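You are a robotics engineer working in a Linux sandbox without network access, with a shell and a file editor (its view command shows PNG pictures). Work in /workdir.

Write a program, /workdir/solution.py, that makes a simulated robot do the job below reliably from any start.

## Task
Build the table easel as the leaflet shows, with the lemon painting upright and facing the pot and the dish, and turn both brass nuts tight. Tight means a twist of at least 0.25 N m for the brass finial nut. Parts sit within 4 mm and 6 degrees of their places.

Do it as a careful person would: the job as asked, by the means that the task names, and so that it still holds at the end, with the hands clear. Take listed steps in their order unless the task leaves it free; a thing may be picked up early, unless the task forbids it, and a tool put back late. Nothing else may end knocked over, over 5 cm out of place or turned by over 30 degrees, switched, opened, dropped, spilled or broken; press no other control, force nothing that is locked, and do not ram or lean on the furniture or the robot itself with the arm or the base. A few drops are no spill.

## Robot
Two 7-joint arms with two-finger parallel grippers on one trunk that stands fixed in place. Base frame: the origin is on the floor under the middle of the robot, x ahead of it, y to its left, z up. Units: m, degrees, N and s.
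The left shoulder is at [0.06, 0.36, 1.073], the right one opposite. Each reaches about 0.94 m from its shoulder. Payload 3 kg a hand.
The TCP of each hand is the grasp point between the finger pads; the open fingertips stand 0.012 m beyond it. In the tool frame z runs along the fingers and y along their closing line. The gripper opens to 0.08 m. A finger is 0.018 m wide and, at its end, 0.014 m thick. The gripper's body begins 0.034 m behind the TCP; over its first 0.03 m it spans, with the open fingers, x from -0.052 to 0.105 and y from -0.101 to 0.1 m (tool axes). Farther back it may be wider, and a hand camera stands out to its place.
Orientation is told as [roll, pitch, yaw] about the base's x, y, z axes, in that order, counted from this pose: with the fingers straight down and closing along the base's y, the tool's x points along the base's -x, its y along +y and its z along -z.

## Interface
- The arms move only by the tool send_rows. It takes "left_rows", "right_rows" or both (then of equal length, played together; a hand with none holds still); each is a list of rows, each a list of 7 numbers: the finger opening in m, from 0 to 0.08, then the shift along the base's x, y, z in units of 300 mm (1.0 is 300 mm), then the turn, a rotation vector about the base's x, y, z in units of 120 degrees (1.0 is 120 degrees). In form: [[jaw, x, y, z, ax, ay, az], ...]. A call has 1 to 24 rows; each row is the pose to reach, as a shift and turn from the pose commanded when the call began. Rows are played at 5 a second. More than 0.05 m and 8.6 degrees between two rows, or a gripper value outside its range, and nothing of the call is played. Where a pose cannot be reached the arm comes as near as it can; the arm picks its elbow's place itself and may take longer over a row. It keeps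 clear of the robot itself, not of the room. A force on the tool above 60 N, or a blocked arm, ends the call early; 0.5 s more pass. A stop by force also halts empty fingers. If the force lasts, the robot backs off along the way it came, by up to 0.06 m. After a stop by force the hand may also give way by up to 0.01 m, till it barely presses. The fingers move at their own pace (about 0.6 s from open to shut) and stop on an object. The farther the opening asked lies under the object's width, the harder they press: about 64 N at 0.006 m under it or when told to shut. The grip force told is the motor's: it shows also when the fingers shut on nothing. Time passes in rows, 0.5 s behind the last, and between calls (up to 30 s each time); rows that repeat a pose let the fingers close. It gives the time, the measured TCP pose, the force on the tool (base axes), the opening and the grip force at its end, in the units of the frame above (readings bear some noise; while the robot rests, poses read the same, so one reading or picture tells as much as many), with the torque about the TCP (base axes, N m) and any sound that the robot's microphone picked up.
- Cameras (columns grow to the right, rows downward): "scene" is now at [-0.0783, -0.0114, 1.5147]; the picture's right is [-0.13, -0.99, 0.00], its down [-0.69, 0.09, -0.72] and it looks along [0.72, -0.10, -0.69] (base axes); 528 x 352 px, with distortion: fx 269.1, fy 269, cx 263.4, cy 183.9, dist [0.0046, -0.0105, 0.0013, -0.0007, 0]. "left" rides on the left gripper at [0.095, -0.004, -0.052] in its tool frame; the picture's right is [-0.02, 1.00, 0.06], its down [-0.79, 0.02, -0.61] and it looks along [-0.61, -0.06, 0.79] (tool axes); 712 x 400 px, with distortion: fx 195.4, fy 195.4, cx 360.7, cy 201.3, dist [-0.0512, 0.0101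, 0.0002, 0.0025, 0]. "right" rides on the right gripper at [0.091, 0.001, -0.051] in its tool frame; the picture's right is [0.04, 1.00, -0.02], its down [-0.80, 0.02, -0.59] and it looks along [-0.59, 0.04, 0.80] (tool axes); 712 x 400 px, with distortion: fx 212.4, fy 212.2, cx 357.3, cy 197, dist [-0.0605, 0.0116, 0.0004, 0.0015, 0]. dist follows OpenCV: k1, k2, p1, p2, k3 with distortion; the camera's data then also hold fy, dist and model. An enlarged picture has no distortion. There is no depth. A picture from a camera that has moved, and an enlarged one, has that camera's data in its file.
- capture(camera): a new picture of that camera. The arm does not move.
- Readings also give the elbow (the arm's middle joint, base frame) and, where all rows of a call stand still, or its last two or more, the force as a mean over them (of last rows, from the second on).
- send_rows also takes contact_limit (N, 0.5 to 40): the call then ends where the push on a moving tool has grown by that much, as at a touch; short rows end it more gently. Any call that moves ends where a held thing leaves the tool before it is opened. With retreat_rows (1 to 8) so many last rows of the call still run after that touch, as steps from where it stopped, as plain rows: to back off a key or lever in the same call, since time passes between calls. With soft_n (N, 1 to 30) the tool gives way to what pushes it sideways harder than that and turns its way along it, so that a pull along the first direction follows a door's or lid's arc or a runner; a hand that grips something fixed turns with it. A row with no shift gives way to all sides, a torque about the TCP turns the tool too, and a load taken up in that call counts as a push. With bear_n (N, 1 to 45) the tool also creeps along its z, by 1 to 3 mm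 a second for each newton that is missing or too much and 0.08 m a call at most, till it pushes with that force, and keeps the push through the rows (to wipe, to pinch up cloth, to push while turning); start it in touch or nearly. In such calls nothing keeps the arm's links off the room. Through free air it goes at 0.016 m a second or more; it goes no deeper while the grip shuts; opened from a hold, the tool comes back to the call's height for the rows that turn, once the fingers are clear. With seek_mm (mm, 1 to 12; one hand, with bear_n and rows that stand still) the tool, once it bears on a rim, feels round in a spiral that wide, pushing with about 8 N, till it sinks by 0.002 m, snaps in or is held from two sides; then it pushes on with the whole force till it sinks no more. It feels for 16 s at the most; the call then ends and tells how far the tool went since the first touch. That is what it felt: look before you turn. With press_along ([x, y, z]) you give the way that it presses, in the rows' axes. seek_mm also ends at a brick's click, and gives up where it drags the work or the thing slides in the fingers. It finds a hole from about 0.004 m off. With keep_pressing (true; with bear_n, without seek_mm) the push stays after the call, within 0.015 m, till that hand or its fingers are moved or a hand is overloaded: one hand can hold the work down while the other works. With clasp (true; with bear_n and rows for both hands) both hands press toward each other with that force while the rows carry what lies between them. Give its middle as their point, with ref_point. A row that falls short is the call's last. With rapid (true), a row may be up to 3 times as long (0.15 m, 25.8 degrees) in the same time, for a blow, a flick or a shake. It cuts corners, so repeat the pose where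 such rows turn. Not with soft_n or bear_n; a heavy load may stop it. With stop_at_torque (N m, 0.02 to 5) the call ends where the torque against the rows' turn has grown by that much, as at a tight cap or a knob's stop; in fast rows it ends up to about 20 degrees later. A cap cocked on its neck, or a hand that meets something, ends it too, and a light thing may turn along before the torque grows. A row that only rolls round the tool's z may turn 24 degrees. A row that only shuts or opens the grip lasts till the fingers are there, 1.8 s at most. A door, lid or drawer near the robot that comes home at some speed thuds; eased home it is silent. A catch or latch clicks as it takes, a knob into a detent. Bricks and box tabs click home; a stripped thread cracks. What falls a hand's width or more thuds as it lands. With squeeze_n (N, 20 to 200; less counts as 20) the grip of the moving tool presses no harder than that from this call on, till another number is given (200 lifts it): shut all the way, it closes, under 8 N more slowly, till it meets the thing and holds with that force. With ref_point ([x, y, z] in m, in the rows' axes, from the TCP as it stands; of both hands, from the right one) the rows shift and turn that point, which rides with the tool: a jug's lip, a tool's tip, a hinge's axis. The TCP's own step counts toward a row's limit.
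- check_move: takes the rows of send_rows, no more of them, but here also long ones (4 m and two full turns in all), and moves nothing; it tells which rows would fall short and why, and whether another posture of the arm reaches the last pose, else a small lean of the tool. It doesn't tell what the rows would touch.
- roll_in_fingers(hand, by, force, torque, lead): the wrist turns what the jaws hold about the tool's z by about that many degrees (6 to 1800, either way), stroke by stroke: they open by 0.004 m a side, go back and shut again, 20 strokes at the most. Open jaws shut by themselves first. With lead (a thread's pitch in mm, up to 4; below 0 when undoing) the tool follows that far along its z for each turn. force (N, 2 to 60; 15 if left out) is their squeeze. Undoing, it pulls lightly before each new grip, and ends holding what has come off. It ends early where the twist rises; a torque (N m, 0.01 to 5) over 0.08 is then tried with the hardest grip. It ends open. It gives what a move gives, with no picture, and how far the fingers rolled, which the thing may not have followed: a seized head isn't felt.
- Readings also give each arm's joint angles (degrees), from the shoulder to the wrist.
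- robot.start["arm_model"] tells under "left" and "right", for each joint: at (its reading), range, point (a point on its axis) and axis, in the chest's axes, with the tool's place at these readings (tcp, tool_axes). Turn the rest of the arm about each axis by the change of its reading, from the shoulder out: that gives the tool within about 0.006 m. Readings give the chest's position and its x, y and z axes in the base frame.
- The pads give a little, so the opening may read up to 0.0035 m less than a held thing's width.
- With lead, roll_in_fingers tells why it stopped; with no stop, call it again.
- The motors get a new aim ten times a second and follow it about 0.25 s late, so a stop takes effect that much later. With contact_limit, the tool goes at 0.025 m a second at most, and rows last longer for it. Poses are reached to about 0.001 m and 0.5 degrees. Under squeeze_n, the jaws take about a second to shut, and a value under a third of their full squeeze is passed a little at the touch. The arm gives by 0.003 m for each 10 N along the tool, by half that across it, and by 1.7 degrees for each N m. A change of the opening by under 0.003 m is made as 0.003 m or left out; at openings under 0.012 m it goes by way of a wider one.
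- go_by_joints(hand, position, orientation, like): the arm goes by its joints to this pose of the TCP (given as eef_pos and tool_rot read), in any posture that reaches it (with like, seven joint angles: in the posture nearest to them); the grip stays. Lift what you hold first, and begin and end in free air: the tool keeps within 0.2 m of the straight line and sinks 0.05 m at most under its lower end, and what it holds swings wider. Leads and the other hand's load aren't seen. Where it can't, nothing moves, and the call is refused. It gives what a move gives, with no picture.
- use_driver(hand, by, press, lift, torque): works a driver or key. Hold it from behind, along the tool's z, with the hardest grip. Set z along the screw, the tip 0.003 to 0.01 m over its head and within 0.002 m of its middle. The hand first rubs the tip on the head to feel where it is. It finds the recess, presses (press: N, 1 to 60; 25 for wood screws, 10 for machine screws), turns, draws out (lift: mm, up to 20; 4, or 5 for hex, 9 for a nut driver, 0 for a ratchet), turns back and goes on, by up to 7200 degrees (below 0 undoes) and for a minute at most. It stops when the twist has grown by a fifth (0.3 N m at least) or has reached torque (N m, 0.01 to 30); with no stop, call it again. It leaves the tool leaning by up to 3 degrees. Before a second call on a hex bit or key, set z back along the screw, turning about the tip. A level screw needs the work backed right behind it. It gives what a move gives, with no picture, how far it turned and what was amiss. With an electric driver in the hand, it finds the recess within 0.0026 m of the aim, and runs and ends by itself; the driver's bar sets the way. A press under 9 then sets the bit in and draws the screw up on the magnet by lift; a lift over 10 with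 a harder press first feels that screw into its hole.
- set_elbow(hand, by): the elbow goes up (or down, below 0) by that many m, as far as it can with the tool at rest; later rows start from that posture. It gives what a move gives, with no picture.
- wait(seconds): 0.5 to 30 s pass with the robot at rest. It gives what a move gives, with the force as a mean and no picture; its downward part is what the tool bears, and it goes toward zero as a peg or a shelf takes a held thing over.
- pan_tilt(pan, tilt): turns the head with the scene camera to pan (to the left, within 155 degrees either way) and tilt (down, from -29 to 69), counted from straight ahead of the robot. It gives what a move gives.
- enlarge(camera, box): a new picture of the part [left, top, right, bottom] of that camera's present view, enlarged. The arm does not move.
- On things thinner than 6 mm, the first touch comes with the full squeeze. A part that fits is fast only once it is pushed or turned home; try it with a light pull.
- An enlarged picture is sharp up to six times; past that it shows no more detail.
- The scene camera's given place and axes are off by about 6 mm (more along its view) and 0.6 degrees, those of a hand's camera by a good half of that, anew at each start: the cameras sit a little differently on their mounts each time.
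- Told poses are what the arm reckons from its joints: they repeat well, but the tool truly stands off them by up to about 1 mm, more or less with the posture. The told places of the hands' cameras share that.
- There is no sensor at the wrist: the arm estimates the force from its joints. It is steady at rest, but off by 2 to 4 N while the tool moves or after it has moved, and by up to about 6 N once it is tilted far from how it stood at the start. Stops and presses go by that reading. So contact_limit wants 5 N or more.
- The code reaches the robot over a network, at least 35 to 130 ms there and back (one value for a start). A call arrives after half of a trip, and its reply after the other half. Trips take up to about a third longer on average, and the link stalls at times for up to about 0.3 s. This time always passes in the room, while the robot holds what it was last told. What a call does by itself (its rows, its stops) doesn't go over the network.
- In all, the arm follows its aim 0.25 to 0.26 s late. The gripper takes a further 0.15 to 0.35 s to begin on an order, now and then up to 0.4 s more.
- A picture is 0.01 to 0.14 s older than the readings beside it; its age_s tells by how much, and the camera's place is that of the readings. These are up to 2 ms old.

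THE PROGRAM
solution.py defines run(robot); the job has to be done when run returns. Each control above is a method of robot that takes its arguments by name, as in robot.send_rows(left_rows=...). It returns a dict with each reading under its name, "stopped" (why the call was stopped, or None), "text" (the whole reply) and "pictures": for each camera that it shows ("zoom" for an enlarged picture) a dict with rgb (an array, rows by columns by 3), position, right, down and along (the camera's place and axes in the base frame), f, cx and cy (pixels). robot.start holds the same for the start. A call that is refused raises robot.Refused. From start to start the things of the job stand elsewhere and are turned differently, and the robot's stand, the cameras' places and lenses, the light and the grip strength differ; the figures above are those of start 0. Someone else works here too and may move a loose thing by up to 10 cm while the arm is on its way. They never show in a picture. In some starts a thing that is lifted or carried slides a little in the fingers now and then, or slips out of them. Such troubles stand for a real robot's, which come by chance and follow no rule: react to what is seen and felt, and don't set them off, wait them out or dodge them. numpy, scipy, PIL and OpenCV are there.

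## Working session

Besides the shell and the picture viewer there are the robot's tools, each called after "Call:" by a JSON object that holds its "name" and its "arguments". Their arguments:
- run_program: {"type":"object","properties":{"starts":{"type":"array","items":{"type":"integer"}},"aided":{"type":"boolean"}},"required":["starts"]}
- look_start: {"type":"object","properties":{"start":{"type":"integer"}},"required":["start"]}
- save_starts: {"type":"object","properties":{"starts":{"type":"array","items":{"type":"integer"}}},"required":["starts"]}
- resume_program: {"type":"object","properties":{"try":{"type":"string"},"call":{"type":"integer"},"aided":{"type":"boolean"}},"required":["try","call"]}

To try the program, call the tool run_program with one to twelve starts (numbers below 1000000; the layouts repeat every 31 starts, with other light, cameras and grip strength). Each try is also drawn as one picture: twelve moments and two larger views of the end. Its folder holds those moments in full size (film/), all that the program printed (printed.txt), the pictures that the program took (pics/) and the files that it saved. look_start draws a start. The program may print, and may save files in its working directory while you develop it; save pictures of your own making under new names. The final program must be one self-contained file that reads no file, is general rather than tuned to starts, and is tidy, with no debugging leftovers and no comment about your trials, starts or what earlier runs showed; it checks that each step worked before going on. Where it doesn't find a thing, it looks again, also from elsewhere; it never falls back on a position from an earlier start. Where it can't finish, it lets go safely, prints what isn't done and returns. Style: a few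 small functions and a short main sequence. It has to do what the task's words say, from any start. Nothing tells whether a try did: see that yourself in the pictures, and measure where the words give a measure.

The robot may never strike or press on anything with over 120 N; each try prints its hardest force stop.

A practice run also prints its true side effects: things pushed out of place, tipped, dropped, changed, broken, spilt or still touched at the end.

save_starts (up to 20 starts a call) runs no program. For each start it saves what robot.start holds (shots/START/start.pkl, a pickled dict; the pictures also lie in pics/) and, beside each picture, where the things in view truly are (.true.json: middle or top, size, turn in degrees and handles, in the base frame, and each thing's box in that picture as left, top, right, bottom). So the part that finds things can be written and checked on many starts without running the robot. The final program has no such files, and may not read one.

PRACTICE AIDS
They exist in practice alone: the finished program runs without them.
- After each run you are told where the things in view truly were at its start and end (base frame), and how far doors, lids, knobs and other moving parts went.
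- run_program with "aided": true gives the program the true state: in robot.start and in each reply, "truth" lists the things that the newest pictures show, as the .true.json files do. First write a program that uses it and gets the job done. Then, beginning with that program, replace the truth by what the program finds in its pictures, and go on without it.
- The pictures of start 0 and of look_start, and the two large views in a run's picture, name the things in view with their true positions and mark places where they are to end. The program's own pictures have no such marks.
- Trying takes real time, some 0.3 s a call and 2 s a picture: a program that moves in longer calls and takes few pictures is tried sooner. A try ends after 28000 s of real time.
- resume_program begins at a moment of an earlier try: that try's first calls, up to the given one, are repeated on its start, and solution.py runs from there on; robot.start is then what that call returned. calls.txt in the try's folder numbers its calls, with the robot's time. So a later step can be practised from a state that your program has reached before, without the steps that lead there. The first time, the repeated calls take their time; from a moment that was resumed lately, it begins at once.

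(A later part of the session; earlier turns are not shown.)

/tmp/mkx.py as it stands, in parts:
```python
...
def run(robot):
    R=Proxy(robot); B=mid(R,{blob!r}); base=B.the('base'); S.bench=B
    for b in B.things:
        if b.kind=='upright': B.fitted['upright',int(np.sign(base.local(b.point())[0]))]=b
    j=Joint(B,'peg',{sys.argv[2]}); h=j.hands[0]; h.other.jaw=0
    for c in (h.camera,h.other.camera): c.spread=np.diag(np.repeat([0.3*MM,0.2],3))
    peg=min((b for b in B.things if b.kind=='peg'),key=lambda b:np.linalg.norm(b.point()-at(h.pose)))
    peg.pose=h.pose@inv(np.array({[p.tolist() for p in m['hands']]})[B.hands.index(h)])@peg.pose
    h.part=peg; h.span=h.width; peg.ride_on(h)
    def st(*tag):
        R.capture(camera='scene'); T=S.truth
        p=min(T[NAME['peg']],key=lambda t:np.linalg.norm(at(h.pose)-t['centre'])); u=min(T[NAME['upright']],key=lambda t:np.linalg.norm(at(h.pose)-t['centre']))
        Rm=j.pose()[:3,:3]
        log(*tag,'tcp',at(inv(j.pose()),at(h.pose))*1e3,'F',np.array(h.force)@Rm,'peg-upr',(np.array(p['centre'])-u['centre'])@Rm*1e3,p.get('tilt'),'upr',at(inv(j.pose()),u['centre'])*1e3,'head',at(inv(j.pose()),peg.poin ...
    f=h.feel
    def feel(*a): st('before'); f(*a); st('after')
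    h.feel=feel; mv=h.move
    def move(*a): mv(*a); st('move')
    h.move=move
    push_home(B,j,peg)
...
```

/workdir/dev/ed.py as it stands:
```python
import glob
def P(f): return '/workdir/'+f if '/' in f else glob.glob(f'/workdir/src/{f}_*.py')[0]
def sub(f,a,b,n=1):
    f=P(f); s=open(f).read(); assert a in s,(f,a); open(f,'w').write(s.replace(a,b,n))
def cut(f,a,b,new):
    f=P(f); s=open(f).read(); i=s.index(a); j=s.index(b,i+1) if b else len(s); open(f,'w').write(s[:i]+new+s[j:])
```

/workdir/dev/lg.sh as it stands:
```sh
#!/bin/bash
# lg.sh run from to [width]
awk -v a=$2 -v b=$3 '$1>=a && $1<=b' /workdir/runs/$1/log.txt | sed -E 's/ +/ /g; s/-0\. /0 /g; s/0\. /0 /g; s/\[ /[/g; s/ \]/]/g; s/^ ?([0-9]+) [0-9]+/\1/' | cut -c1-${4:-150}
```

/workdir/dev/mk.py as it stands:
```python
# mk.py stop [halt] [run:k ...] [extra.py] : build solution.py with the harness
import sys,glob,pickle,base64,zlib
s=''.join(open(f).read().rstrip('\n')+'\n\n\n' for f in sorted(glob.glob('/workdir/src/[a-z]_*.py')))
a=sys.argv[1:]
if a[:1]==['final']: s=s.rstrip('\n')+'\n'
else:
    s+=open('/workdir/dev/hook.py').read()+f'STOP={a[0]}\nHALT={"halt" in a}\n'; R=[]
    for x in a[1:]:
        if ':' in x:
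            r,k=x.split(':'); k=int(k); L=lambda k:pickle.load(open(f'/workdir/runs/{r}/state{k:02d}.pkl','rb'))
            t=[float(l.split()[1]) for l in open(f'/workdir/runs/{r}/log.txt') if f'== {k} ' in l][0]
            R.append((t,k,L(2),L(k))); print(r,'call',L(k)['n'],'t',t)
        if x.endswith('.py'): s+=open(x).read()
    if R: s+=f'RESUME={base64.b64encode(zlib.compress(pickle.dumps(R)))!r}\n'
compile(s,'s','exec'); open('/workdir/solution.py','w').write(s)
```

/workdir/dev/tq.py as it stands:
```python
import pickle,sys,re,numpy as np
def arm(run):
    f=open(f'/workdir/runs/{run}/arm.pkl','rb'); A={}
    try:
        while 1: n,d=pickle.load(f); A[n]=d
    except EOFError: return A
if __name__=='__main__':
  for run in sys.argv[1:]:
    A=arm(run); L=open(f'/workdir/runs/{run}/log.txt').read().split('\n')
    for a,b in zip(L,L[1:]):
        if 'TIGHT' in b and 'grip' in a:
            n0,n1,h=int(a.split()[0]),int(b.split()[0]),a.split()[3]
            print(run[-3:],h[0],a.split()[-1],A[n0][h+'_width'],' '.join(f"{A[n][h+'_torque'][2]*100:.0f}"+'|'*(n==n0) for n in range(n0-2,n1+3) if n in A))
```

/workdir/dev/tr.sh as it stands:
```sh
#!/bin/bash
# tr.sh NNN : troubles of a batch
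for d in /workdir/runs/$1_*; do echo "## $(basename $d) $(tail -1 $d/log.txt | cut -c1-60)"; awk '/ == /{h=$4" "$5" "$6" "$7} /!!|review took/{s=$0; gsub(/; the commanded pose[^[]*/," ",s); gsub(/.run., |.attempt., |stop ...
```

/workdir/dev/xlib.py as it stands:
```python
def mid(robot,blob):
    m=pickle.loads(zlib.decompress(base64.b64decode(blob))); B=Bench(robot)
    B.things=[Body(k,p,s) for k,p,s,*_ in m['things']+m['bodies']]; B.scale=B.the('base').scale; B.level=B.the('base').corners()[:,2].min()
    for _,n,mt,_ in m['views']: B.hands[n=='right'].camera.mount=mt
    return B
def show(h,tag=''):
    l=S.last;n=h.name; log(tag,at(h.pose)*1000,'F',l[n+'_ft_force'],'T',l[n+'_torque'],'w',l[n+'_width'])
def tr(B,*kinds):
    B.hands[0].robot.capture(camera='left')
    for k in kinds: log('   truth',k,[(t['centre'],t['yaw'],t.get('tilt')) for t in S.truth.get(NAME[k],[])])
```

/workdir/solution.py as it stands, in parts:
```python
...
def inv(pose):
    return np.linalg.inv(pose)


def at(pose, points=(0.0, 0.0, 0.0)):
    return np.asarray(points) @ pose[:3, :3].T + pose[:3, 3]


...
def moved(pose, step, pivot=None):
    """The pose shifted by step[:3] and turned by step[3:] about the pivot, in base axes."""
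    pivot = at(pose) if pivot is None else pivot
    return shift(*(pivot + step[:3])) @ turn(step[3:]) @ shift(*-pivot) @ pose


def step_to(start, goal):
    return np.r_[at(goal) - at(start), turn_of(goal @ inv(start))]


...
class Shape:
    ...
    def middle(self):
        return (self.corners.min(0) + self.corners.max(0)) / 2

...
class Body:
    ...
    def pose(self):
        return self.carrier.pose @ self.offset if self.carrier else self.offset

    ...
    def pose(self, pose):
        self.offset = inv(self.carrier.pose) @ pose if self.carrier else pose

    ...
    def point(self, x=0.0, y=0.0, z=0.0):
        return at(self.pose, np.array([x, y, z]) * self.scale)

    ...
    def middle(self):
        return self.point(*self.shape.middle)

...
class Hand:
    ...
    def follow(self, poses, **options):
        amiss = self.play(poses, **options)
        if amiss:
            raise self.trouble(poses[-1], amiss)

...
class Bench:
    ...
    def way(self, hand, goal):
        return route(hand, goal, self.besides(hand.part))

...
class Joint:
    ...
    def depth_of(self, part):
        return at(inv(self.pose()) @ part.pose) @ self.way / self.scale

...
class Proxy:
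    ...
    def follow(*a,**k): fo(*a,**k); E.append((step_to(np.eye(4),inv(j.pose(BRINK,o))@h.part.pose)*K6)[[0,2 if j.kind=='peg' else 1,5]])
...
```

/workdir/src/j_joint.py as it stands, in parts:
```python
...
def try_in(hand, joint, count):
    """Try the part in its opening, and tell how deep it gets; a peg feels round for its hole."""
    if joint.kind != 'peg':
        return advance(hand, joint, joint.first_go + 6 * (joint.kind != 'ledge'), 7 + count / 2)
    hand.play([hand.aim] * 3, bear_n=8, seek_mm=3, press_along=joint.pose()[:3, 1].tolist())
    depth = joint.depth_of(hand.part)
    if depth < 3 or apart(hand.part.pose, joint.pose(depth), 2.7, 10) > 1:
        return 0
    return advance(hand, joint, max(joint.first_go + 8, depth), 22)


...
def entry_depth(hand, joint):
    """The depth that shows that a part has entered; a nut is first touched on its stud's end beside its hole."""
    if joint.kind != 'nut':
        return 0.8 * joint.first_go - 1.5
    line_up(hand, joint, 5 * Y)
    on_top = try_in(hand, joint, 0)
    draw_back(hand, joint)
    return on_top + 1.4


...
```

Call:
{"name": "run_program", "arguments": {"starts": [253,249,262], "aided": true}}

```text
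start 253: the program ran to its end; ended at 856 s after 578 calls; force stops 0; side effects: the hand isn't clear of easel post; picture: runs/060_start253/film.png
truly, at the start (base frame, m): easel base middle [0.675, 0.11, 0.75], turned -76.0 degrees; easel upright middle [0.777, -0.045, 0.846], turned 78.0 degrees; easel brace middle [0.722, -0.034, 0.781], turned -102.0 degrees; ledge peg middle [0.608, -0.041, 0.742], turned -111.0 degrees; easel upright middle [0.766, -0.098, 0.846], turned 78.0 degrees; easel brace middle [0.712, -0.087, 0.781], turned -102.0 degrees; ledge peg middle [0.646, -0.149, 0.742], turned 179.0 degrees; easel ledge middle [0.744, 0.367, 0.746], turned 9.0 degrees; lemon painting middle [0.576, 0.35, 0.784], turned 124.0 degrees; dark clamp bar middle [0.75, 0.278, 0.745], turned 12.0 degrees; easel head rail middle [0.751, 0.424, 0.744], turned 4.0 degrees; blue water pot middle [0.754, -0.166, 0.757], turned -7.0 degrees; white paint dish middle [0.752, -0.267, 0.747], turned 7.0 degrees; brass finial nut middle [0.612, -0.111, 0.744], turned -80.0 degrees; brass finial nut middle [0.684, -0.268, 0.744], turned -87.0 degrees; slotted block middle [0.576, 0.35, 0.748], turned -56.0 degrees
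truly, at the end (base frame, m): easel base middle [0.622, 0.067, 0.75], turned -104.0 degrees; easel upright middle [0.628, -0.008, 0.846], turned 77.0 degrees; easel brace middle [0.662, -0.016, 0.777], turned -104.0 degrees; ledge peg middle [0.657, 0.132, 0.812], turned -104.0 degrees; easel upright middle [0.662, 0.13, 0.846], turned 76.0 degrees; easel brace middle [0.695, 0.122, 0.777], turned -104.0 degrees; ledge peg middle [0.623, -0.007, 0.812], turned -103.0 degrees; easel ledge middle [0.744, 0.367, 0.746], turned 9.0 degrees; lemon painting middle [0.576, 0.35, 0.784], turned 124.0 degrees; dark clamp bar middle [0.75, 0.278, 0.745], turned 12.0 degrees; easel head rail middle [0.751, 0.424, 0.744], turned 4.0 degrees; blue water pot middle [0.754, -0.166, 0.757], turned -7.0 degrees; white paint dish middle [0.752, -0.267, 0.747], turned 7.0 degrees; brass finial nut middle [0.612, -0.111, 0.744], turned -80.0 degrees; brass finial nut middle [0.684, -0.268, 0.744], turned -87.0 degrees; parts block middle [0.745, -0.067, 0.752], turned -103.0 degrees

start 249: the program ran to its end; ended at 1218 s after 854 calls; force stops 0; side effects: the hand isn't clear of easel post; picture: runs/060_start249/film.png
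truly, at the start (base frame, m): easel base middle [0.741, 0.011, 0.752], turned -101.0 degrees; easel upright middle [0.803, -0.167, 0.849], turned 107.0 degrees; easel brace middle [0.75, -0.183, 0.782], turned -73.0 degrees; ledge peg middle [0.63, -0.239, 0.743], turned 161.0 degrees; easel upright middle [0.819, -0.219, 0.849], turned 107.0 degrees; easel brace middle [0.765, -0.235, 0.782], turned -73.0 degrees; ledge peg middle [0.583, -0.199, 0.743], turned -75.0 degrees; easel ledge middle [0.803, 0.219, 0.747], turned 170.0 degrees; lemon painting middle [0.605, 0.224, 0.785], turned 94.0 degrees; dark clamp bar middle [0.796, 0.145, 0.746], turned 163.0 degrees; easel head rail middle [0.764, 0.339, 0.745], turned -4.0 degrees; blue water pot middle [0.687, -0.327, 0.758], turned -9.0 degrees; white paint dish middle [0.887, -0.286, 0.748], turned 3.0 degrees; brass finial nut middle [0.599, -0.078, 0.745], turned -107.0 degrees; brass finial nut middle [0.69, -0.377, 0.745], turned -88.0 degrees; slotted block middle [0.605, 0.224, 0.749], turned -86.0 degrees
truly, at the end (base frame, m):

start 262: the program ran to its end; ended at 1059 s after 734 calls; force stops 0; side effects: the hand isn't clear of easel post; picture: runs/060_start262/film.png
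truly, at the start (base frame, m): easel base middle [0.782, 0.081, 0.76], turned -101.0 degrees; easel upright middle [0.827, -0.089, 0.859], turned 74.0 degrees; easel brace middle [0.773, -0.073, 0.792], turned -106.0 degrees; ledge peg middle [0.597, 0.008, 0.752], turned -129.0 degrees; easel upright middle [0.812, -0.141, 0.859], turned 74.0 degrees; easel brace middle [0.758, -0.126, 0.792], turned -106.0 degrees; ledge peg middle [0.574, -0.06, 0.752], turned -141.0 degrees; easel ledge middle [0.761, 0.319, 0.755], turned 172.0 degrees; lemon painting middle [0.569, 0.26, 0.794], turned 85.0 degrees; dark clamp bar middle [0.742, 0.257, 0.755], turned -180.0 degrees; easel head rail middle [0.676, 0.416, 0.754], turned 31.0 degrees; blue water pot middle [0.676, -0.223, 0.767], turned 9.0 degrees; white paint dish middle [0.822, -0.294, 0.756], turned 6.0 degrees; brass finial nut middle [0.604, -0.247, 0.754], turned -57.0 degrees; brass finial nut middle [0.607, -0.157, 0.754], turned -71.0 degrees; slotted block middle [0.569, 0.26, 0.757], turned -95.0 degrees
truly, at the end (base frame, m): easel base middle [0.641, -0.021, 0.76], turned -103.0 degrees; easel upright middle [0.648, -0.098, 0.859], turned -103.0 degrees; easel brace middle [0.683, -0.106, 0.788], turned -103.0 degrees; ledge peg middle [0.676, 0.046, 0.824], turned -103.0 degrees; easel upright middle [0.681, 0.044, 0.859], turned 77.0 degrees; easel brace middle [0.716, 0.037, 0.788], turned -103.0 degrees; ledge peg middle [0.643, -0.097, 0.824], turned -103.0 degrees; easel ledge middle [0.761, 0.319, 0.755], turned 172.0 degrees; lemon painting middle [0.569, 0.26, 0.794], turned 85.0 degrees; dark clamp bar middle [0.742, 0.257, 0.755], turned -180.0 degrees; easel head rail middle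 [0.676, 0.416, 0.754], turned 31.0 degrees; blue water pot middle [0.676, -0.223, 0.767], turned 9.0 degrees; white paint dish middle [0.822, -0.294, 0.756], turned 6.0 degrees; brass finial nut middle [0.604, -0.247, 0.754], turned -57.0 degrees; brass finial nut middle [0.607, -0.157, 0.754], turned -71.0 degrees; parts block middle [0.788, -0.106, 0.762], turned -106.0 degrees
```

```bash
cd /workdir; dev/tr.sh 060 150; grep -h "SITS peg\|passed its\|advance peg" runs/060_*/log.txt | cut -c1-120; grep -c set_elbow runs/060_*/calls.txt
```

```text
## 060_start249  854  1218 END elb 0.374 real 1391 cpu 72
[2 slide_base real 55] 66 86 !! the nut slipped in the fingers [set_down, travel, swing, note]
   102 117 review took 10 new [(nut, array([ 556.4, -110.8, 738.1]), 0)] missing []
[9 fit peg 1] 730 1058 !! the peg is not where it should be [sits, shows_up, sight, measure]
   751 1081 !! the peg is not where it should be [sits, shows_up, sight, measure]
   751 1081 !! the peg does not sit in its place [<module>, fit]
   755 1081 !! the peg is not where it should be [entered, shows_up, sight, measure]
   785 1109 review took 10 new [(peg, array([609.7, -82.1, 768.7]), 0)] missing []
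## 060_start253  578   856 END elb 0.408 real 861 cpu 62
## 060_start262  734  1059 END elb 0.4042 real 1155 cpu 83
[2 slide_base real 65] 116 160 !! the base is not where it should be [slide_base, take, measure]
   151 191 review took 10 new [] missing []
 516   710  advance peg from [ 0.6  5.8 -0.1 -0.4 -3.4 -0. ] to 19 got 12.7
 543   741  SITS peg [-0.   0.9  0.4 -0.6 -1.8  0. ]
 632   881  advance peg from [ 1.7  4.8 -1.7 -0.4  0.6  1. ] to 19 got 7.1
 709  1033  advance peg from [-0.3  9.  -2.4 -0.3  0.5 -0.3] to 19 got 13.8
 828  1188  advance peg from [ 1.2  6.4 -1.2  0.1  1.7  1.7] to 19 got 13.5
 854  1218  SITS peg [-0.   0.8  0.3  0.2  2.1 -0.5]
 440   649  advance peg from [ 0.  18.1 -0.9 -0.5  0.4  0.2] to 19.05782329617631 got 19.1
 467   683  SITS peg [0.1 0.8 0.  0.3 0.  0. ]
 556   826  advance peg from [ 0.6 25.2  0.2 -1.4 -0.1 -0.4] to 26.493843835608512 got 26.5
 578   856  SITS peg [-0.   0.2  0.2  0.5  0.3  0.2]
 554   777  advance peg from [-0.3  6.8  2.  -0.6 -0.8  0.8] to 19 got 10.3
 581   808  SITS peg [ 0.1  0.5  0.2  0.5 -1.6 -0.4]
 710  1030  advance peg from [-1.   7.8 -0.8 -0.9  0.1 -0.1] to 19 got 14.8
 734  1059  SITS peg [-1.1  0.1  0.1  0.6  0.5 -1.9]
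runs/060_start249/calls.txt:0
runs/060_start253/calls.txt:0
runs/060_start262/calls.txt:0
```

```bash
cd /workdir/dev; ./lg.sh 060_start249 620 752 170 | grep -v "meas | upr\|line" | sed 's/the left tool went since the first touch//; s/stopped in row . (left hand)//; s/meas | bas[^|]*//'; cat > q.py <<'EOF'
from tq import *
np.set_printoptions(precision=1,suppress=True)
def show(run,a,b,hs):
    A=arm(run)
    for n in range(a,b+1):
        if n in A: print(n,*[f"{np.array(A[n][h+'_eef_pos'])*1e3} {np.round(A[n][h+'_ft_force']).astype(int)}" for h in hs])
show('060_start249',708,727,('left','right'))
EOF
python q.py
```

```text
624 feel right False short [-0.1 -0.1 0.3] F [-0.8, -1.8, 1.3]
625 grip right upright 15.5/15.3 [-0.2 9.2 179.6] [167.2 3.1 14.6 0] 30.8
628 | peg [0.1 0 0 0.1 0.5 0] a87,25T[-18.5 150.2 58.4]t0
631 > send_rows : [0.0026, -0.0026, -0.001] | : it sank and bears again, or is held from two sides
632 feel left True short [11.1 -2.7 0.1] F [-3.1, 2.7, 0.8]
632 advance peg from [1.7 4.8 -1.7 -0.4 0.6 1.] to 19 got 7.1
637 | peg [0.4 0.3 -1.4 0.1 1.8 0] a96,0T[-15.8 152.8 58.3]t0
639 | peg [0.1 0 -0.1 0 0 0] a100,0T[-15.7 152.8 58.2]t0
646 > send_rows : [0.0046, -0.0024, -0.0044] | : it sank and bears again, or is held from two sides
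651 | peg [-1.4 -0.2 0.6 -0.4 0 0.3] a88,0T[-18.6 151.9 59.8]t0
653 | peg [0.1 0.1 0.1 0 -0.1 0] a88,0T[-18.5 152. 59.9]t0
657 > send_rows : [0.0039, -0.0025, -0.0055] | : it sank and bears again, or is held from two sides
662 | peg [1.7 0.2 -0.5 0 0.2 -0.1] a86,0T[-14.5 152.1 57.8]t0
664 | peg [0.1 0 0.1 0 -0.1 0] a95,0T[-14.4 152.1 57.9]t0
667 > send_rows : [0.001, 0.0013, 0.0017]
672 | peg [2.8 -0.4 -0.4 0 -0.1 -0.2] a83,0T[-10.3 150.6 61.2]t0
674 | peg [0.1 0 -0.4 0 0 0] a86,0T[-10.2 150.6 60.7]t0
681 > send_rows : [0.0, -0.0026, 0.0025]
686 | peg [0.5 -0.9 0.3 0.4 0.2 0.2] a100,21T[-13.6 149.7 58.7]t0
688 | peg [-0.1 0 0.1 0 0 0] a100,20T[-13.7 149.7 58.9]t0
695 > send_rows : [0.0005, -0.0006, -0.0032]
700 | peg [1.8 -0.5 -0.3 0.1 -0.1 0.1] a100,0T[-11.8 152.6 58.2]t0
702 | peg [0.1 0 -0.3 0 0.2 0] a100,0T[-11.7 152.6 57.9]t0
707 > send_rows : [0.0008, 0.0007, -0.0032]
708 feel left False short [4.9 -0.7 3.9] F [-23.0, 6.2, -2.7]
709 advance peg from [-0.3 9. -2.4 -0.3 0.5 -0.3] to 19 got 13.8
712 meas | peg [1.2 1.6 -0.4 0.5 -0.9 -1.5] a36T[9.6 148.6 64.3]t0
730 !! TROUBLE the peg is not where it should be ['sits', 'shows_up', 'sight', 'measure']
730 | peg [2. 0.4 -0.1 0.3 0.4 -1.2] a32,27T[22.4 145. 71.5]t0
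751 !! TROUBLE the peg is not where it should be ['sits', 'shows_up', 'sight', 'measure']
751 | peg [-2. 1.6 -0.8 -0.3 -0.7 -1.] a18,18T[19.9 143.8 71.]t0
751 !! TROUBLE the peg does not sit in its place ['<module>', 'run', 'attempt', 'fit']
751 free_hands
708 [614.2 -86.7 819.9] [-23   6  -3] [668.6 -98.8 914.6] [ 6 -5 39]
709 [614.1 -86.6 819.9] [-10   1   1] [668.3 -98.6 914.6] [ 3 -5 39]
710 [617.6 -85.4 820.7] [0 1 1] [667.8 -98.6 914.7] [ 1 -5 40]
711 [591.5 -79.7 858.2] [ 1  1 -1] [667.8 -98.6 914.7] [ 1 -5 39]
713 [590.8 -79.8 858.6] [ 0  1 -2] [667.7 -98.6 914.7] [ 0 -5 40]
714 [570.  -72.5 849.5] [1 2 0] [667.7 -98.6 914.6] [ 0 -5 40]
715 [594.2 -78.5 813.1] [0 0 0] [667.6 -98.6 914.6] [ 0 -5 40]
716 [608.2 -81.  812.5] [ 0  2 -2] [667.6 -98.6 914.6] [ 0 -5 40]
717 [609.9 -85.9 819. ] [-1  2 -1] [667.6 -98.5 914.6] [ 0 -5 40]
718 [613.4 -85.8 818.8] [-1  2 -1] [667.6 -98.5 914.6] [ 0 -5 40]
719 [615.8 -87.  819.1] [ 0  2 -1] [667.6 -98.5 914.6] [ 0 -5 40]
720 [618.3 -88.1 818.7] [-1  2 -1] [667.6 -98.5 914.6] [ 0 -5 40]
721 [621.2 -87.9 819.3] [0 1 0] [667.6 -98.5 914.6] [ 0 -5 40]
722 [624.3 -88.1 819.2] [-1  2  2] [667.5 -98.5 914.6] [ 0 -5 40]
723 [594.4 -78.3 812.7] [2 2 0] [667.5 -98.5 914.5] [ 0 -5 39]
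724 [569.5 -72.5 848.9] [ 1  2 -2] [667.5 -98.5 914.5] [ 0 -5 39]
725 [569.3 -72.7 849. ] [ 0  2 -1] [664.2 -98.5 914.5] [ 3 -1 10]
726 [569.4 -72.7 849. ] [ 0  2 -1] [662.7 -98.8 914.8] [ 2 -2  2]
727 [569.4 -72.7 849. ] [ 0  2 -1] [661.8 -98.7 914. ] [ 0 -2  2]
```

```bash
cd /workdir/dev; ./lg.sh 060_start249 595 640 190 | grep "meas\|grip" | sed 's/T\[[^]]*\]t/ t/g'; python - <<'EOF'
import cv2,numpy as np,glob
d='/workdir/runs/060_start249/'
fs=[f for f in sorted(glob.glob(d+'m06[12]?.jpg'))]; print([f[-9:] for f in fs])
cv2.imwrite('/tmp/s.jpg',np.vstack([cv2.imread(f) for f in fs[-2:]]))
EOF
```

```text
595 meas | peg [-2.9 3.8 0 0 0 -0.2] a96 t0
599 grip left peg 18.5/18.9 [0.4 -14.9 11.] [-0.4 -0.2 -30.1 0] 31.1
615 meas | peg [1.1 1.5 -0.1 -0.2 0 -0.2] a65,63 t0
618 meas | bas [0.2 0.4 0 0 0 0.2] a99,83 t0 | peg [0.3 -1.7 0 0.3 0.6 0] a75,63 t0
618 meas | upr [0.1 -0.1 0.1 0 0 0] a100,69 t0
625 grip right upright 15.5/15.3 [-0.2 9.2 179.6] [167.2 3.1 14.6 0] 30.8
628 meas | bas [0.5 0.9 -0.3 0 0 -0.1] a95,74 t0 | peg [0.1 0 0 0.1 0.5 0] a87,25 t0
628 meas | upr [0.1 0 0 0.1 1.2 0] a96,87 t0
637 meas | bas [0.5 -0.1 -0.2 0 0 0.4] a76,76 t0 | peg [0.4 0.3 -1.4 0.1 1.8 0] a96,0 t0
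637 meas | upr [0.1 0.1 -0.1 0 0 0.1] a92,78 t0
639 meas | bas [-0.4 0 -0.4 0 0 -0.4] a95,71 t0 | peg [0.1 0 -0.1 0 0 0] a100,0 t0
639 meas | upr [0.1 -0.1 0 -0.3 0.9 0.2] a94,87 t0
['m0615.jpg', 'm0618.jpg', 'm0628.jpg']
```

View /tmp/s.jpg

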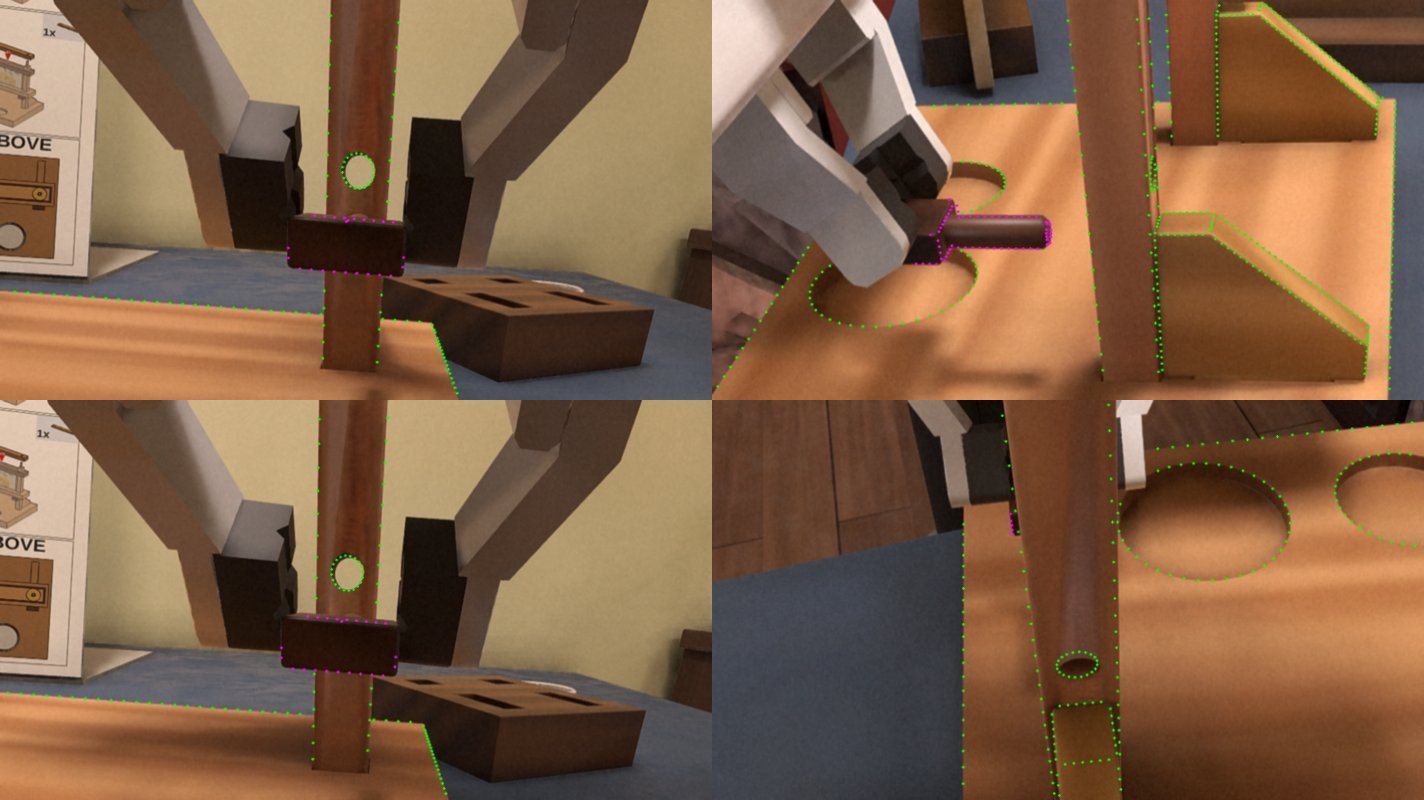

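```bash
cd /workdir/runs; for d in 045_* 054_* 058_*; do echo -n " ${d: -3}:"; grep "advance peg\|fit peg\|since the first touch" $d/log.txt | sed 's/\[/ /g' | awk '/==/{printf "|"; next} /touch/{printf "*"; next} {printf "%.0f>%.0f",$7,$NF}'; done
```

```text
 136:|*12>14|*14>15 137:|*12>15|*13>16 138:|*7>10|*10>10 139:|*28>28|*27>28 140:|*26>28|*25>27 141:|*7>14|*9>15 142:|*13>16|*27>28 143:|*11>14|*12>15 144:|*13>15|*11>18 145:|*13>15|*24>26 146:|*25>26|*26>27 147:|*23>23|*27>27 217:|*26>28|*26>28 220:|**7>12|*4>9 221:|*10>12|*10>15 223:|*11>15|*24>25 224:|*22>24|*26>28 225:|*11>18|*18>18 226:|*7>13|*9>14 228:|*12>16|*7>13 230:|*22>23|*13>15 236:|*6>8 244:|*21>22|*10>16 246: 249:|*6>11|*9>14 250:|*16>17|*13>16 253:|*11>16|*25>27 258:|*5>7|*7>14 260:|*10>14|*11>17 262:|*5>13|*8>12 263:|*11>13|*16>16 264:|*25>26|*25>27 265:|*11>16|*15>16 266:|*22>23|*26>27 268:|*14>14|*9>16 269:|*9>14|*9>14
```

```bash
cd /workdir/dev; cat > e.py <<'EOF'
from ed import *
sub('j','''    if joint.kind != 'nut':
        return 0.8 * joint.first_go - 1.5
''','''    if joint.kind != 'nut':
        return 5 if joint.kind == 'peg' else 0.8 * joint.first_go - 1.5
''')
sub('j','max(joint.first_go + 8, depth), 22)','max(joint.first_go + 8, depth), 26)')
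EOF
python e.py; python mk.py 99
```

```text
(no output)
```

Call:
{"name": "run_program", "arguments": {"starts": [270,271,272,273,274,276,278,284,277,267], "aided": false}}

```text
start 270: the simulator could not run this start; take another

start 271: the simulator could not run this start; take another

start 272: the simulator could not run this start; take another

start 273: the simulator could not run this start; take another

start 274: the simulator could not run this start; take another

start 276: the simulator could not run this start; take another

start 278: the program ran to its end; ended at 1920 s after 1157 calls; force stops 0; side effects: none; picture: runs/061_start278/film.png
truly, at the start (base frame, m): easel base middle [0.729, -0.042, 0.748], turned -102.0 degrees; easel upright middle [0.825, -0.225, 0.844], turned 66.0 degrees; easel brace middle [0.775, -0.203, 0.779], turned -114.0 degrees; ledge peg middle [0.648, -0.183, 0.74], turned -83.0 degrees; easel upright middle [0.804, -0.274, 0.844], turned 66.0 degrees; easel brace middle [0.753, -0.252, 0.779], turned -114.0 degrees; ledge peg middle [0.671, -0.287, 0.74], turned -150.0 degrees; easel ledge middle [0.787, 0.143, 0.743], turned 0.0 degrees; lemon painting middle [0.624, 0.16, 0.782], turned 86.0 degrees; dark clamp bar middle [0.805, 0.241, 0.743], turned 13.0 degrees; easel head rail middle [0.73, 0.277, 0.742], turned 18.0 degrees; blue water pot middle [0.691, -0.361, 0.755], turned 25.0 degrees; white paint dish middle [0.854, -0.362, 0.744], turned -9.0 degrees; brass finial nut middle [0.596, -0.215, 0.742], turned -75.0 degrees; brass finial nut middle [0.609, -0.311, 0.742], turned -70.0 degrees; slotted block middle [0.624, 0.16, 0.745], turned -94.0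 degrees
truly, at the end (base frame, m): easel base middle [0.73, -0.042, 0.748], turned -102.0 degrees; easel upright middle [0.738, -0.116, 0.844], turned 76.0 degrees; easel brace middle [0.772, -0.124, 0.775], turned -102.0 degrees; ledge peg middle [0.733, -0.115, 0.81], turned -104.0 degrees; easel upright middle [0.768, 0.023, 0.844], turned 76.0 degrees; easel brace middle [0.802, 0.016, 0.775], turned -102.0 degrees; ledge peg middle [0.763, 0.024, 0.81], turned -104.0 degrees; easel ledge middle [0.754, -0.047, 0.821], turned -102.0 degrees; lemon painting middle [0.754, -0.046, 0.86], turned -102.0 degrees; dark clamp bar middle [0.753, -0.047, 0.905], turned -102.0 degrees; easel head rail middle [0.754, -0.047, 0.933], turned -102.0 degrees; blue water pot middle [0.682, 0.002, 0.774], turned -8.0 degrees; white paint dish middle [0.669, -0.058, 0.763], turned -22.0 degrees; brass finial nut middle [0.768, 0.023, 0.946], turned 119.0 degrees; brass finial nut middle [0.738, -0.116, 0.946], turned 37.0 degrees

start 284: the program ran to its end; ended at 1239 s after 940 calls; force stops 0; side effects: none; picture: runs/061_start284/film.png
truly, at the start (base frame, m): easel base middle [0.675, 0.11, 0.75], turned -76.0 degrees; easel upright middle [0.777, -0.045, 0.846], turned 78.0 degrees; easel brace middle [0.722, -0.034, 0.781], turned -102.0 degrees; ledge peg middle [0.608, -0.041, 0.742], turned -111.0 degrees; easel upright middle [0.766, -0.098, 0.846], turned 78.0 degrees; easel brace middle [0.712, -0.087, 0.781], turned -102.0 degrees; ledge peg middle [0.646, -0.149, 0.742], turned 179.0 degrees; easel ledge middle [0.744, 0.367, 0.746], turned 9.0 degrees; lemon painting middle [0.576, 0.35, 0.784], turned 124.0 degrees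; dark clamp bar middle [0.75, 0.278, 0.745], turned 12.0 degrees; easel head rail middle [0.751, 0.424, 0.744], turned 4.0 degrees; blue water pot middle [0.754, -0.166, 0.757], turned -7.0 degrees; white paint dish middle [0.752, -0.267, 0.747], turned 7.0 degrees; brass finial nut middle [0.612, -0.111, 0.744], turned -80.0 degrees; brass finial nut middle [0.684, -0.268, 0.744], turned -87.0 degrees; slotted block middle [0.576, 0.35, 0.748], turned -56.0 degrees
truly, at the end (base frame, m): easel base middle [0.621, 0.068, 0.75], turned -103.0 degrees; easel upright middle [0.628, -0.007, 0.846], turned 77.0 degrees; easel brace middle [0.662, -0.015, 0.777], turned -103.0 degrees; ledge peg middle [0.655, 0.133, 0.812], turned -103.0 degrees; easel upright middle [0.66, 0.132, 0.846], turned 77.0 degrees; easel brace middle [0.694, 0.124, 0.777], turned -103.0 degrees; ledge peg middle [0.623, -0.006, 0.812], turned -103.0 degrees; easel ledge middle [0.645, 0.062, 0.823], turned -103.0 degrees; lemon painting middle [0.645, 0.062, 0.862], turned -103.0 degrees; dark clamp bar middle [0.644, 0.062, 0.906], turned -103.0 degrees; easel head rail middle [0.75, 0.41, 0.749], turned 5.0 degrees; blue water pot middle [0.754, -0.166, 0.757], turned -7.0 degrees; white paint dish middle [0.752, -0.267, 0.747], turned 7.0 degrees; brass finial nut middle [0.612, -0.111, 0.744], turned -80.0 degrees; brass finial nut middle [0.684, -0.268, 0.744], turned -87.0 degrees; slotted block middle [0.577, 0.35, 0.748], turned -55.0 degrees
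Stopped: the rail is not where it should be. Not done: rail, nut, nut, dish, pot

start 277: the simulator could not run this start; take another

start 267: the simulator could not run this start; take another
```

```bash
cd /workdir; dev/tr.sh 061 150; grep -h -B1 "passed its limit" runs/061_*/log.txt | cut -c1-120; for d in runs/061_*; do grep TIGHT $d/log.txt | awk '{printf "%s ",$4}'; echo -n "| "; done; grep -c set_elbow runs/061_*/calls.txt | cut -d: -f2 | tr '\n' ' '
```

```text
## 061_start267 1106  1889  grip left base 15.5/16.4 [ -5.  -59.4   7.5] [-1
## 061_start270 1072  1824  grip right nut 21.5/22.9 [-0.2 -0.1 13.5] [46.1 
[12 fit clamp 0] 758 1024 !! the clamp slipped in the fingers [move, follow, play, note]
   794 1058 review took 10 new [(clamp, array([814.3, 240. , 743.9]), 0)] missing []
   804 1080 !! the clamp slipped in the fingers [set_in, travel, swing, note]
   840 1114 review took 10 new [(clamp, array([768.6, 246.7, 744.3]), 0)] missing []
## 061_start271 1230  2039  grip left clamp 28.6/29.4 [-89.    0.1  13.1] [-
[8 fit peg -1] 613 960 !! the peg does not go in [fit, set_in]
   675 1041 review took 10 new [] missing []
## 061_start272 1268  2034    > roll_in_fingers fingers rolled: 1030.0 | str
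[8 fit peg -1] 480 675 !! the peg is not where it should be [fetch, lift, take, measure]
   514 706 review took 10 new [(dish, array([ 621.3, -319.3, 741.5]), 0)] missing []
   609 872 !! the peg is not where it should be [sits, shows_up, sight, measure]
   629 897 !! the peg is not where it should be [sits, shows_up, sight, measure]
   629 897 !! the peg does not sit in its place [<module>, fit]
   633 897 !! the peg is not where it should be [entered, shows_up, sight, measure]
   663 926 review took 10 new [(peg, array([647. , 53.8, 772. ]), 0)] missing []
## 061_start273 1239  1944    > roll_in_fingers fingers rolled: 900.0 | stro
[2 slide_base real 111] 85 97 review took 10 new [] missing []
   162 202 review took 10 new [(pot, array([ 693.3, -255. , 735.6]), 0)] missing []
[6 fit brace 1] 453 606 !! the base is not where it should be [set_in, aim, sight, measure]
   508 666 review took 10 new [] missing []
## 061_start274 1043  1908  TIGHT 0.55 27 None
[2 slide_base real 89] 138 211 !! the base slipped in the fingers [slide_base, follow, play, note]
## 061_start276 1167  1957 == 19 free_hands real 2780 cpu 96
## 061_start277 1411  2210  grip right nut 21.5/22.9 [ 0.3  0.3 17.2] [45.9 
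[6 fit brace 1] 355 495 !! left hand: there is no clear way [fit, set_in, travel]
   391 551 !! left hand: there is no clear way [fit, set_in, travel]
   457 656 !! the brace slipped in the fingers [set_in, travel, swing, note]
   497 694 review took 10 new [(brace, array([469.2, 24. , 779.7]), 90)] missing []
[8 fit peg -1] 785 1168 !! the peg does not go in [fit, set_in]
[14 fit nut -1]1288 1877 !! the nut slipped in the fingers [set_in, travel, swing, note]
  1289 1877 !! the nut slipped in the fingers [set_down, travel, swing, note]
  1325 1911 review took 10 new [(nut, array([612.4, 212.3, 749.2]), 0)] missing []
## 061_start278 1157  1920 END elb 0.3841 real 2622 cpu 103
[9 fit peg 1] 506 723 !! the peg slipped in the fingers [set_in, travel, swing, note]
   544 761 review took 10 new [(peg, array([568.5, -33.4, 765.1]), 0)] missing []
   551 775 !! the peg is not where it should be [fetch, lift, take, measure]
## 061_start284  940  1238 END elb 0.3857 real 1465 cpu 90
[2 slide_base real 93] 62 81 !! the peg is not where it should be [put_aside, lift, take, measure]
   97 113 review took 10 new [(peg, array([560.9, -15.2, 742.4]), 0)] missing []
[13 fit rail 0] 871 1168 !! the rail slipped in the fingers [move, follow, play, note]
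   907 1201 review took 10 new [(rail, array([786.3, 412.8, 738.5]), 0)] missing []
   912 1211 !! the rail is not where it should be [fetch, lift, take, measure]
   923 1222 !! the rail is not where it should be [fetch, lift, take, measure]
   934 1233 !! the rail is not where it should be [fetch, lift, take, measure]
0.64 0.55 | 0.62 | 0.62 | 0.52 0.65 | 0.5 0.52 0.43 | 0.65 0.55 | 0.68 0.57 | 0.67 | 0.68 0.56 | | 5 0 
```

```bash
cd /workdir/dev; f() { ./lg.sh $1 $2 $3 230 | grep -v "meas | upr\|line\|feel" | sed 's/> send_rows the [a-z]* tool went since the first touch//; s/stopped in row . ([a-z]* hand)//; s/meas | bas[^|]*//; s/it sank and bears.*/sank/' | cut -c1-130 | head -$4; echo; }; f 061_start271 455 600 14; f 061_start277 640 780 14; f 061_start272 540 610 14
```

```text
458 grip right peg 18.2/19.2 [0.3 -14.9 10.9] [125.7 24.4 17.6 0] 61.8
479 meas | peg [1.1 -0.2 0.1 0 -0.2 0] a84,82
482 | peg [0.2 -0.4 -0.2 0.2 0.8 -0.6] a93,96
490 grip left upright 15.7/15.5 [-0.3 -0.3 185.9] [-194.1 3.7 14.5 0] 62.2
493 | peg [0.1 0.1 0.6 0 0.1 0] a25,96
499 : [0.0029, -0.001, -0.0045] | : sank
504 | peg [-0.7 -0.1 -2.1 0.6 2.4 -0.3] a20,90
506 | peg [0 0 0 0 0 -0.] a25,96
510 : [-0.0003, -0.0033, -0.0015]
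515 | peg [-0.6 0 0.5 0.1 0.2 0] a0,100
517 | peg [0 0 0.1 0 -0.1 0] a0,100
524 : [0.0012, 0.0013, 0.0038]
529 | peg [0.3 -0.7 -1. 0 -0.2 0] a0,100
531 | peg [0 0.1 0.2 0 0 0] a0,100

652 meas | peg [1.5 -0.2 -0.1 0.2 -0.2 0.8] a87,95
655 | peg [0.1 0 -0.3 -0.1 0.1 -0.2] a85,96
663 grip left upright 15.4/15.4 [0 9.6 180.5] [-193.9 3.8 14.5 0] 47.2
666 | peg [-0.1 0.1 0.9 0 -0.2 0] a0,83
669 : [0.0036, -0.0016, -0.0033] | : sank
674 | peg [-0.4 0.1 -1.9 0.8 3.4 0.1] a0,96
676 | peg [0 0 0 0 0.1 0] a0,100
679 : [-0.0001, -0.0017, 0.0026]
684 | peg [0.6 -0.7 -0.1 -0.2 0.1 -0.7] a32,92
686 | peg [-0.1 0.1 -0.1 0 0.1 0] a15,100
693 : [0.0008, 0.0016, 0.0014]
698 | peg [-0.3 0.5 0.5 -0.1 -0.4 0] a0,100
700 | peg [0 0 0.4 0 0.1 0] a0,94
707 : [0.0012, 0.0043, 0.0059]

542 meas | peg [2.5 -0.7 0.4 -0.2 -0.4 0.3] a86,76
545 | peg [-0.1 0.9 0.1 0 0 0.3] a82,77
553 grip left upright 16.0/15.9 [0.3 -0.3 185.9] [-193.9 3.5 14.6 0] 45.8
556 | peg [-0.7 -0.5 0.4 0 0.2 0] a0,92
560 : [0.0055, -0.0004, -0.0035] | : sank
565 | peg [0.5 -0.6 -2.2 0.6 3.2 0] a0,100
567 | peg [0.1 0 -0.1 0 0.1 0] a0,100
570 : [0.001, 0.0009, 0.0029]
575 | peg [1.2 -0.6 0.2 0 0 -0.2] a25,95
577 | peg [0 0 0.1 0 -0.1 0] a28,100
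584 : [0.0002, -0.0022, 0.0013]
586 advance peg from [2.2 3.3 0.9 0.2 -1.2 0.7] to 19 got 9.4
589 meas | peg [-0.4 -1.2 0.3 -0.7 -2.9 2.1] a37
609 !! TROUBLE the peg is not where it should be ['sits', 'shows_up', 'sight', 'measure']
```

```bash
cd /workdir/dev; ./lg.sh 061_start271 493 499 200 | grep "line\|upr"; cat > /tmp/mkx2.py <<'EOF'
import subprocess,sys
s=subprocess.run(['python','/tmp/mkx.py',*sys.argv[1:3]],capture_output=True,text=True).stdout
i=s.index("    f=h.feel")
s=s[:i].replace(",'head',at(inv(j.pose()),peg.point(0,-22))*1e3",",'true',at(inv(j.pose()),p['centre'])*1e3,'model',at(inv(j.pose()),peg.middle())*1e3").replace("'tcp',at(inv(j.pose()),at(h.pose))*1e3,","")
print(s+"""    h.jaw=0; st('start'); way=j.pose()[:3,1]
    for _ in range(14):
        d=j.depth_of(peg)
        if d>13 or -way@h.force>42: break
        h.follow([moved(h.aim,step_to(h.pose,j.pose(d+2.5)@h.grip))]*2); st(round(j.depth_of(peg),1))
""")
EOF
python mk.py 99; (cat xlib.py; python /tmp/mkx2.py 061_start271/m0493b -1) >> ../solution.py
```

```text
493 meas | upr [0 0 0 0.2 0.5 0] a81,90
498 line [0.5 -0.8 -0.1] [-0.5 -0.1 -0.1] [0.5 0.3 -0.1] [-0.1 0.1 0.1]
```

Call:
{"name": "resume_program", "arguments": {"try": "061_start271", "call": 498, "aided": true}}

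```text
refused: try: one of 058_start260, 058_start258, 058_start264, 058_start262, 058_start249, 058_start250, 059_start266, 060_start253, 060_start262, 060_start249, 061_start284, 061_start278
```

```bash
cd /workdir; dev/lg.sh 062_start271 0 999 170
```

```text
awk: fatal: cannot open file `/workdir/runs/062_start271/log.txt' for reading: No such file or directory
```

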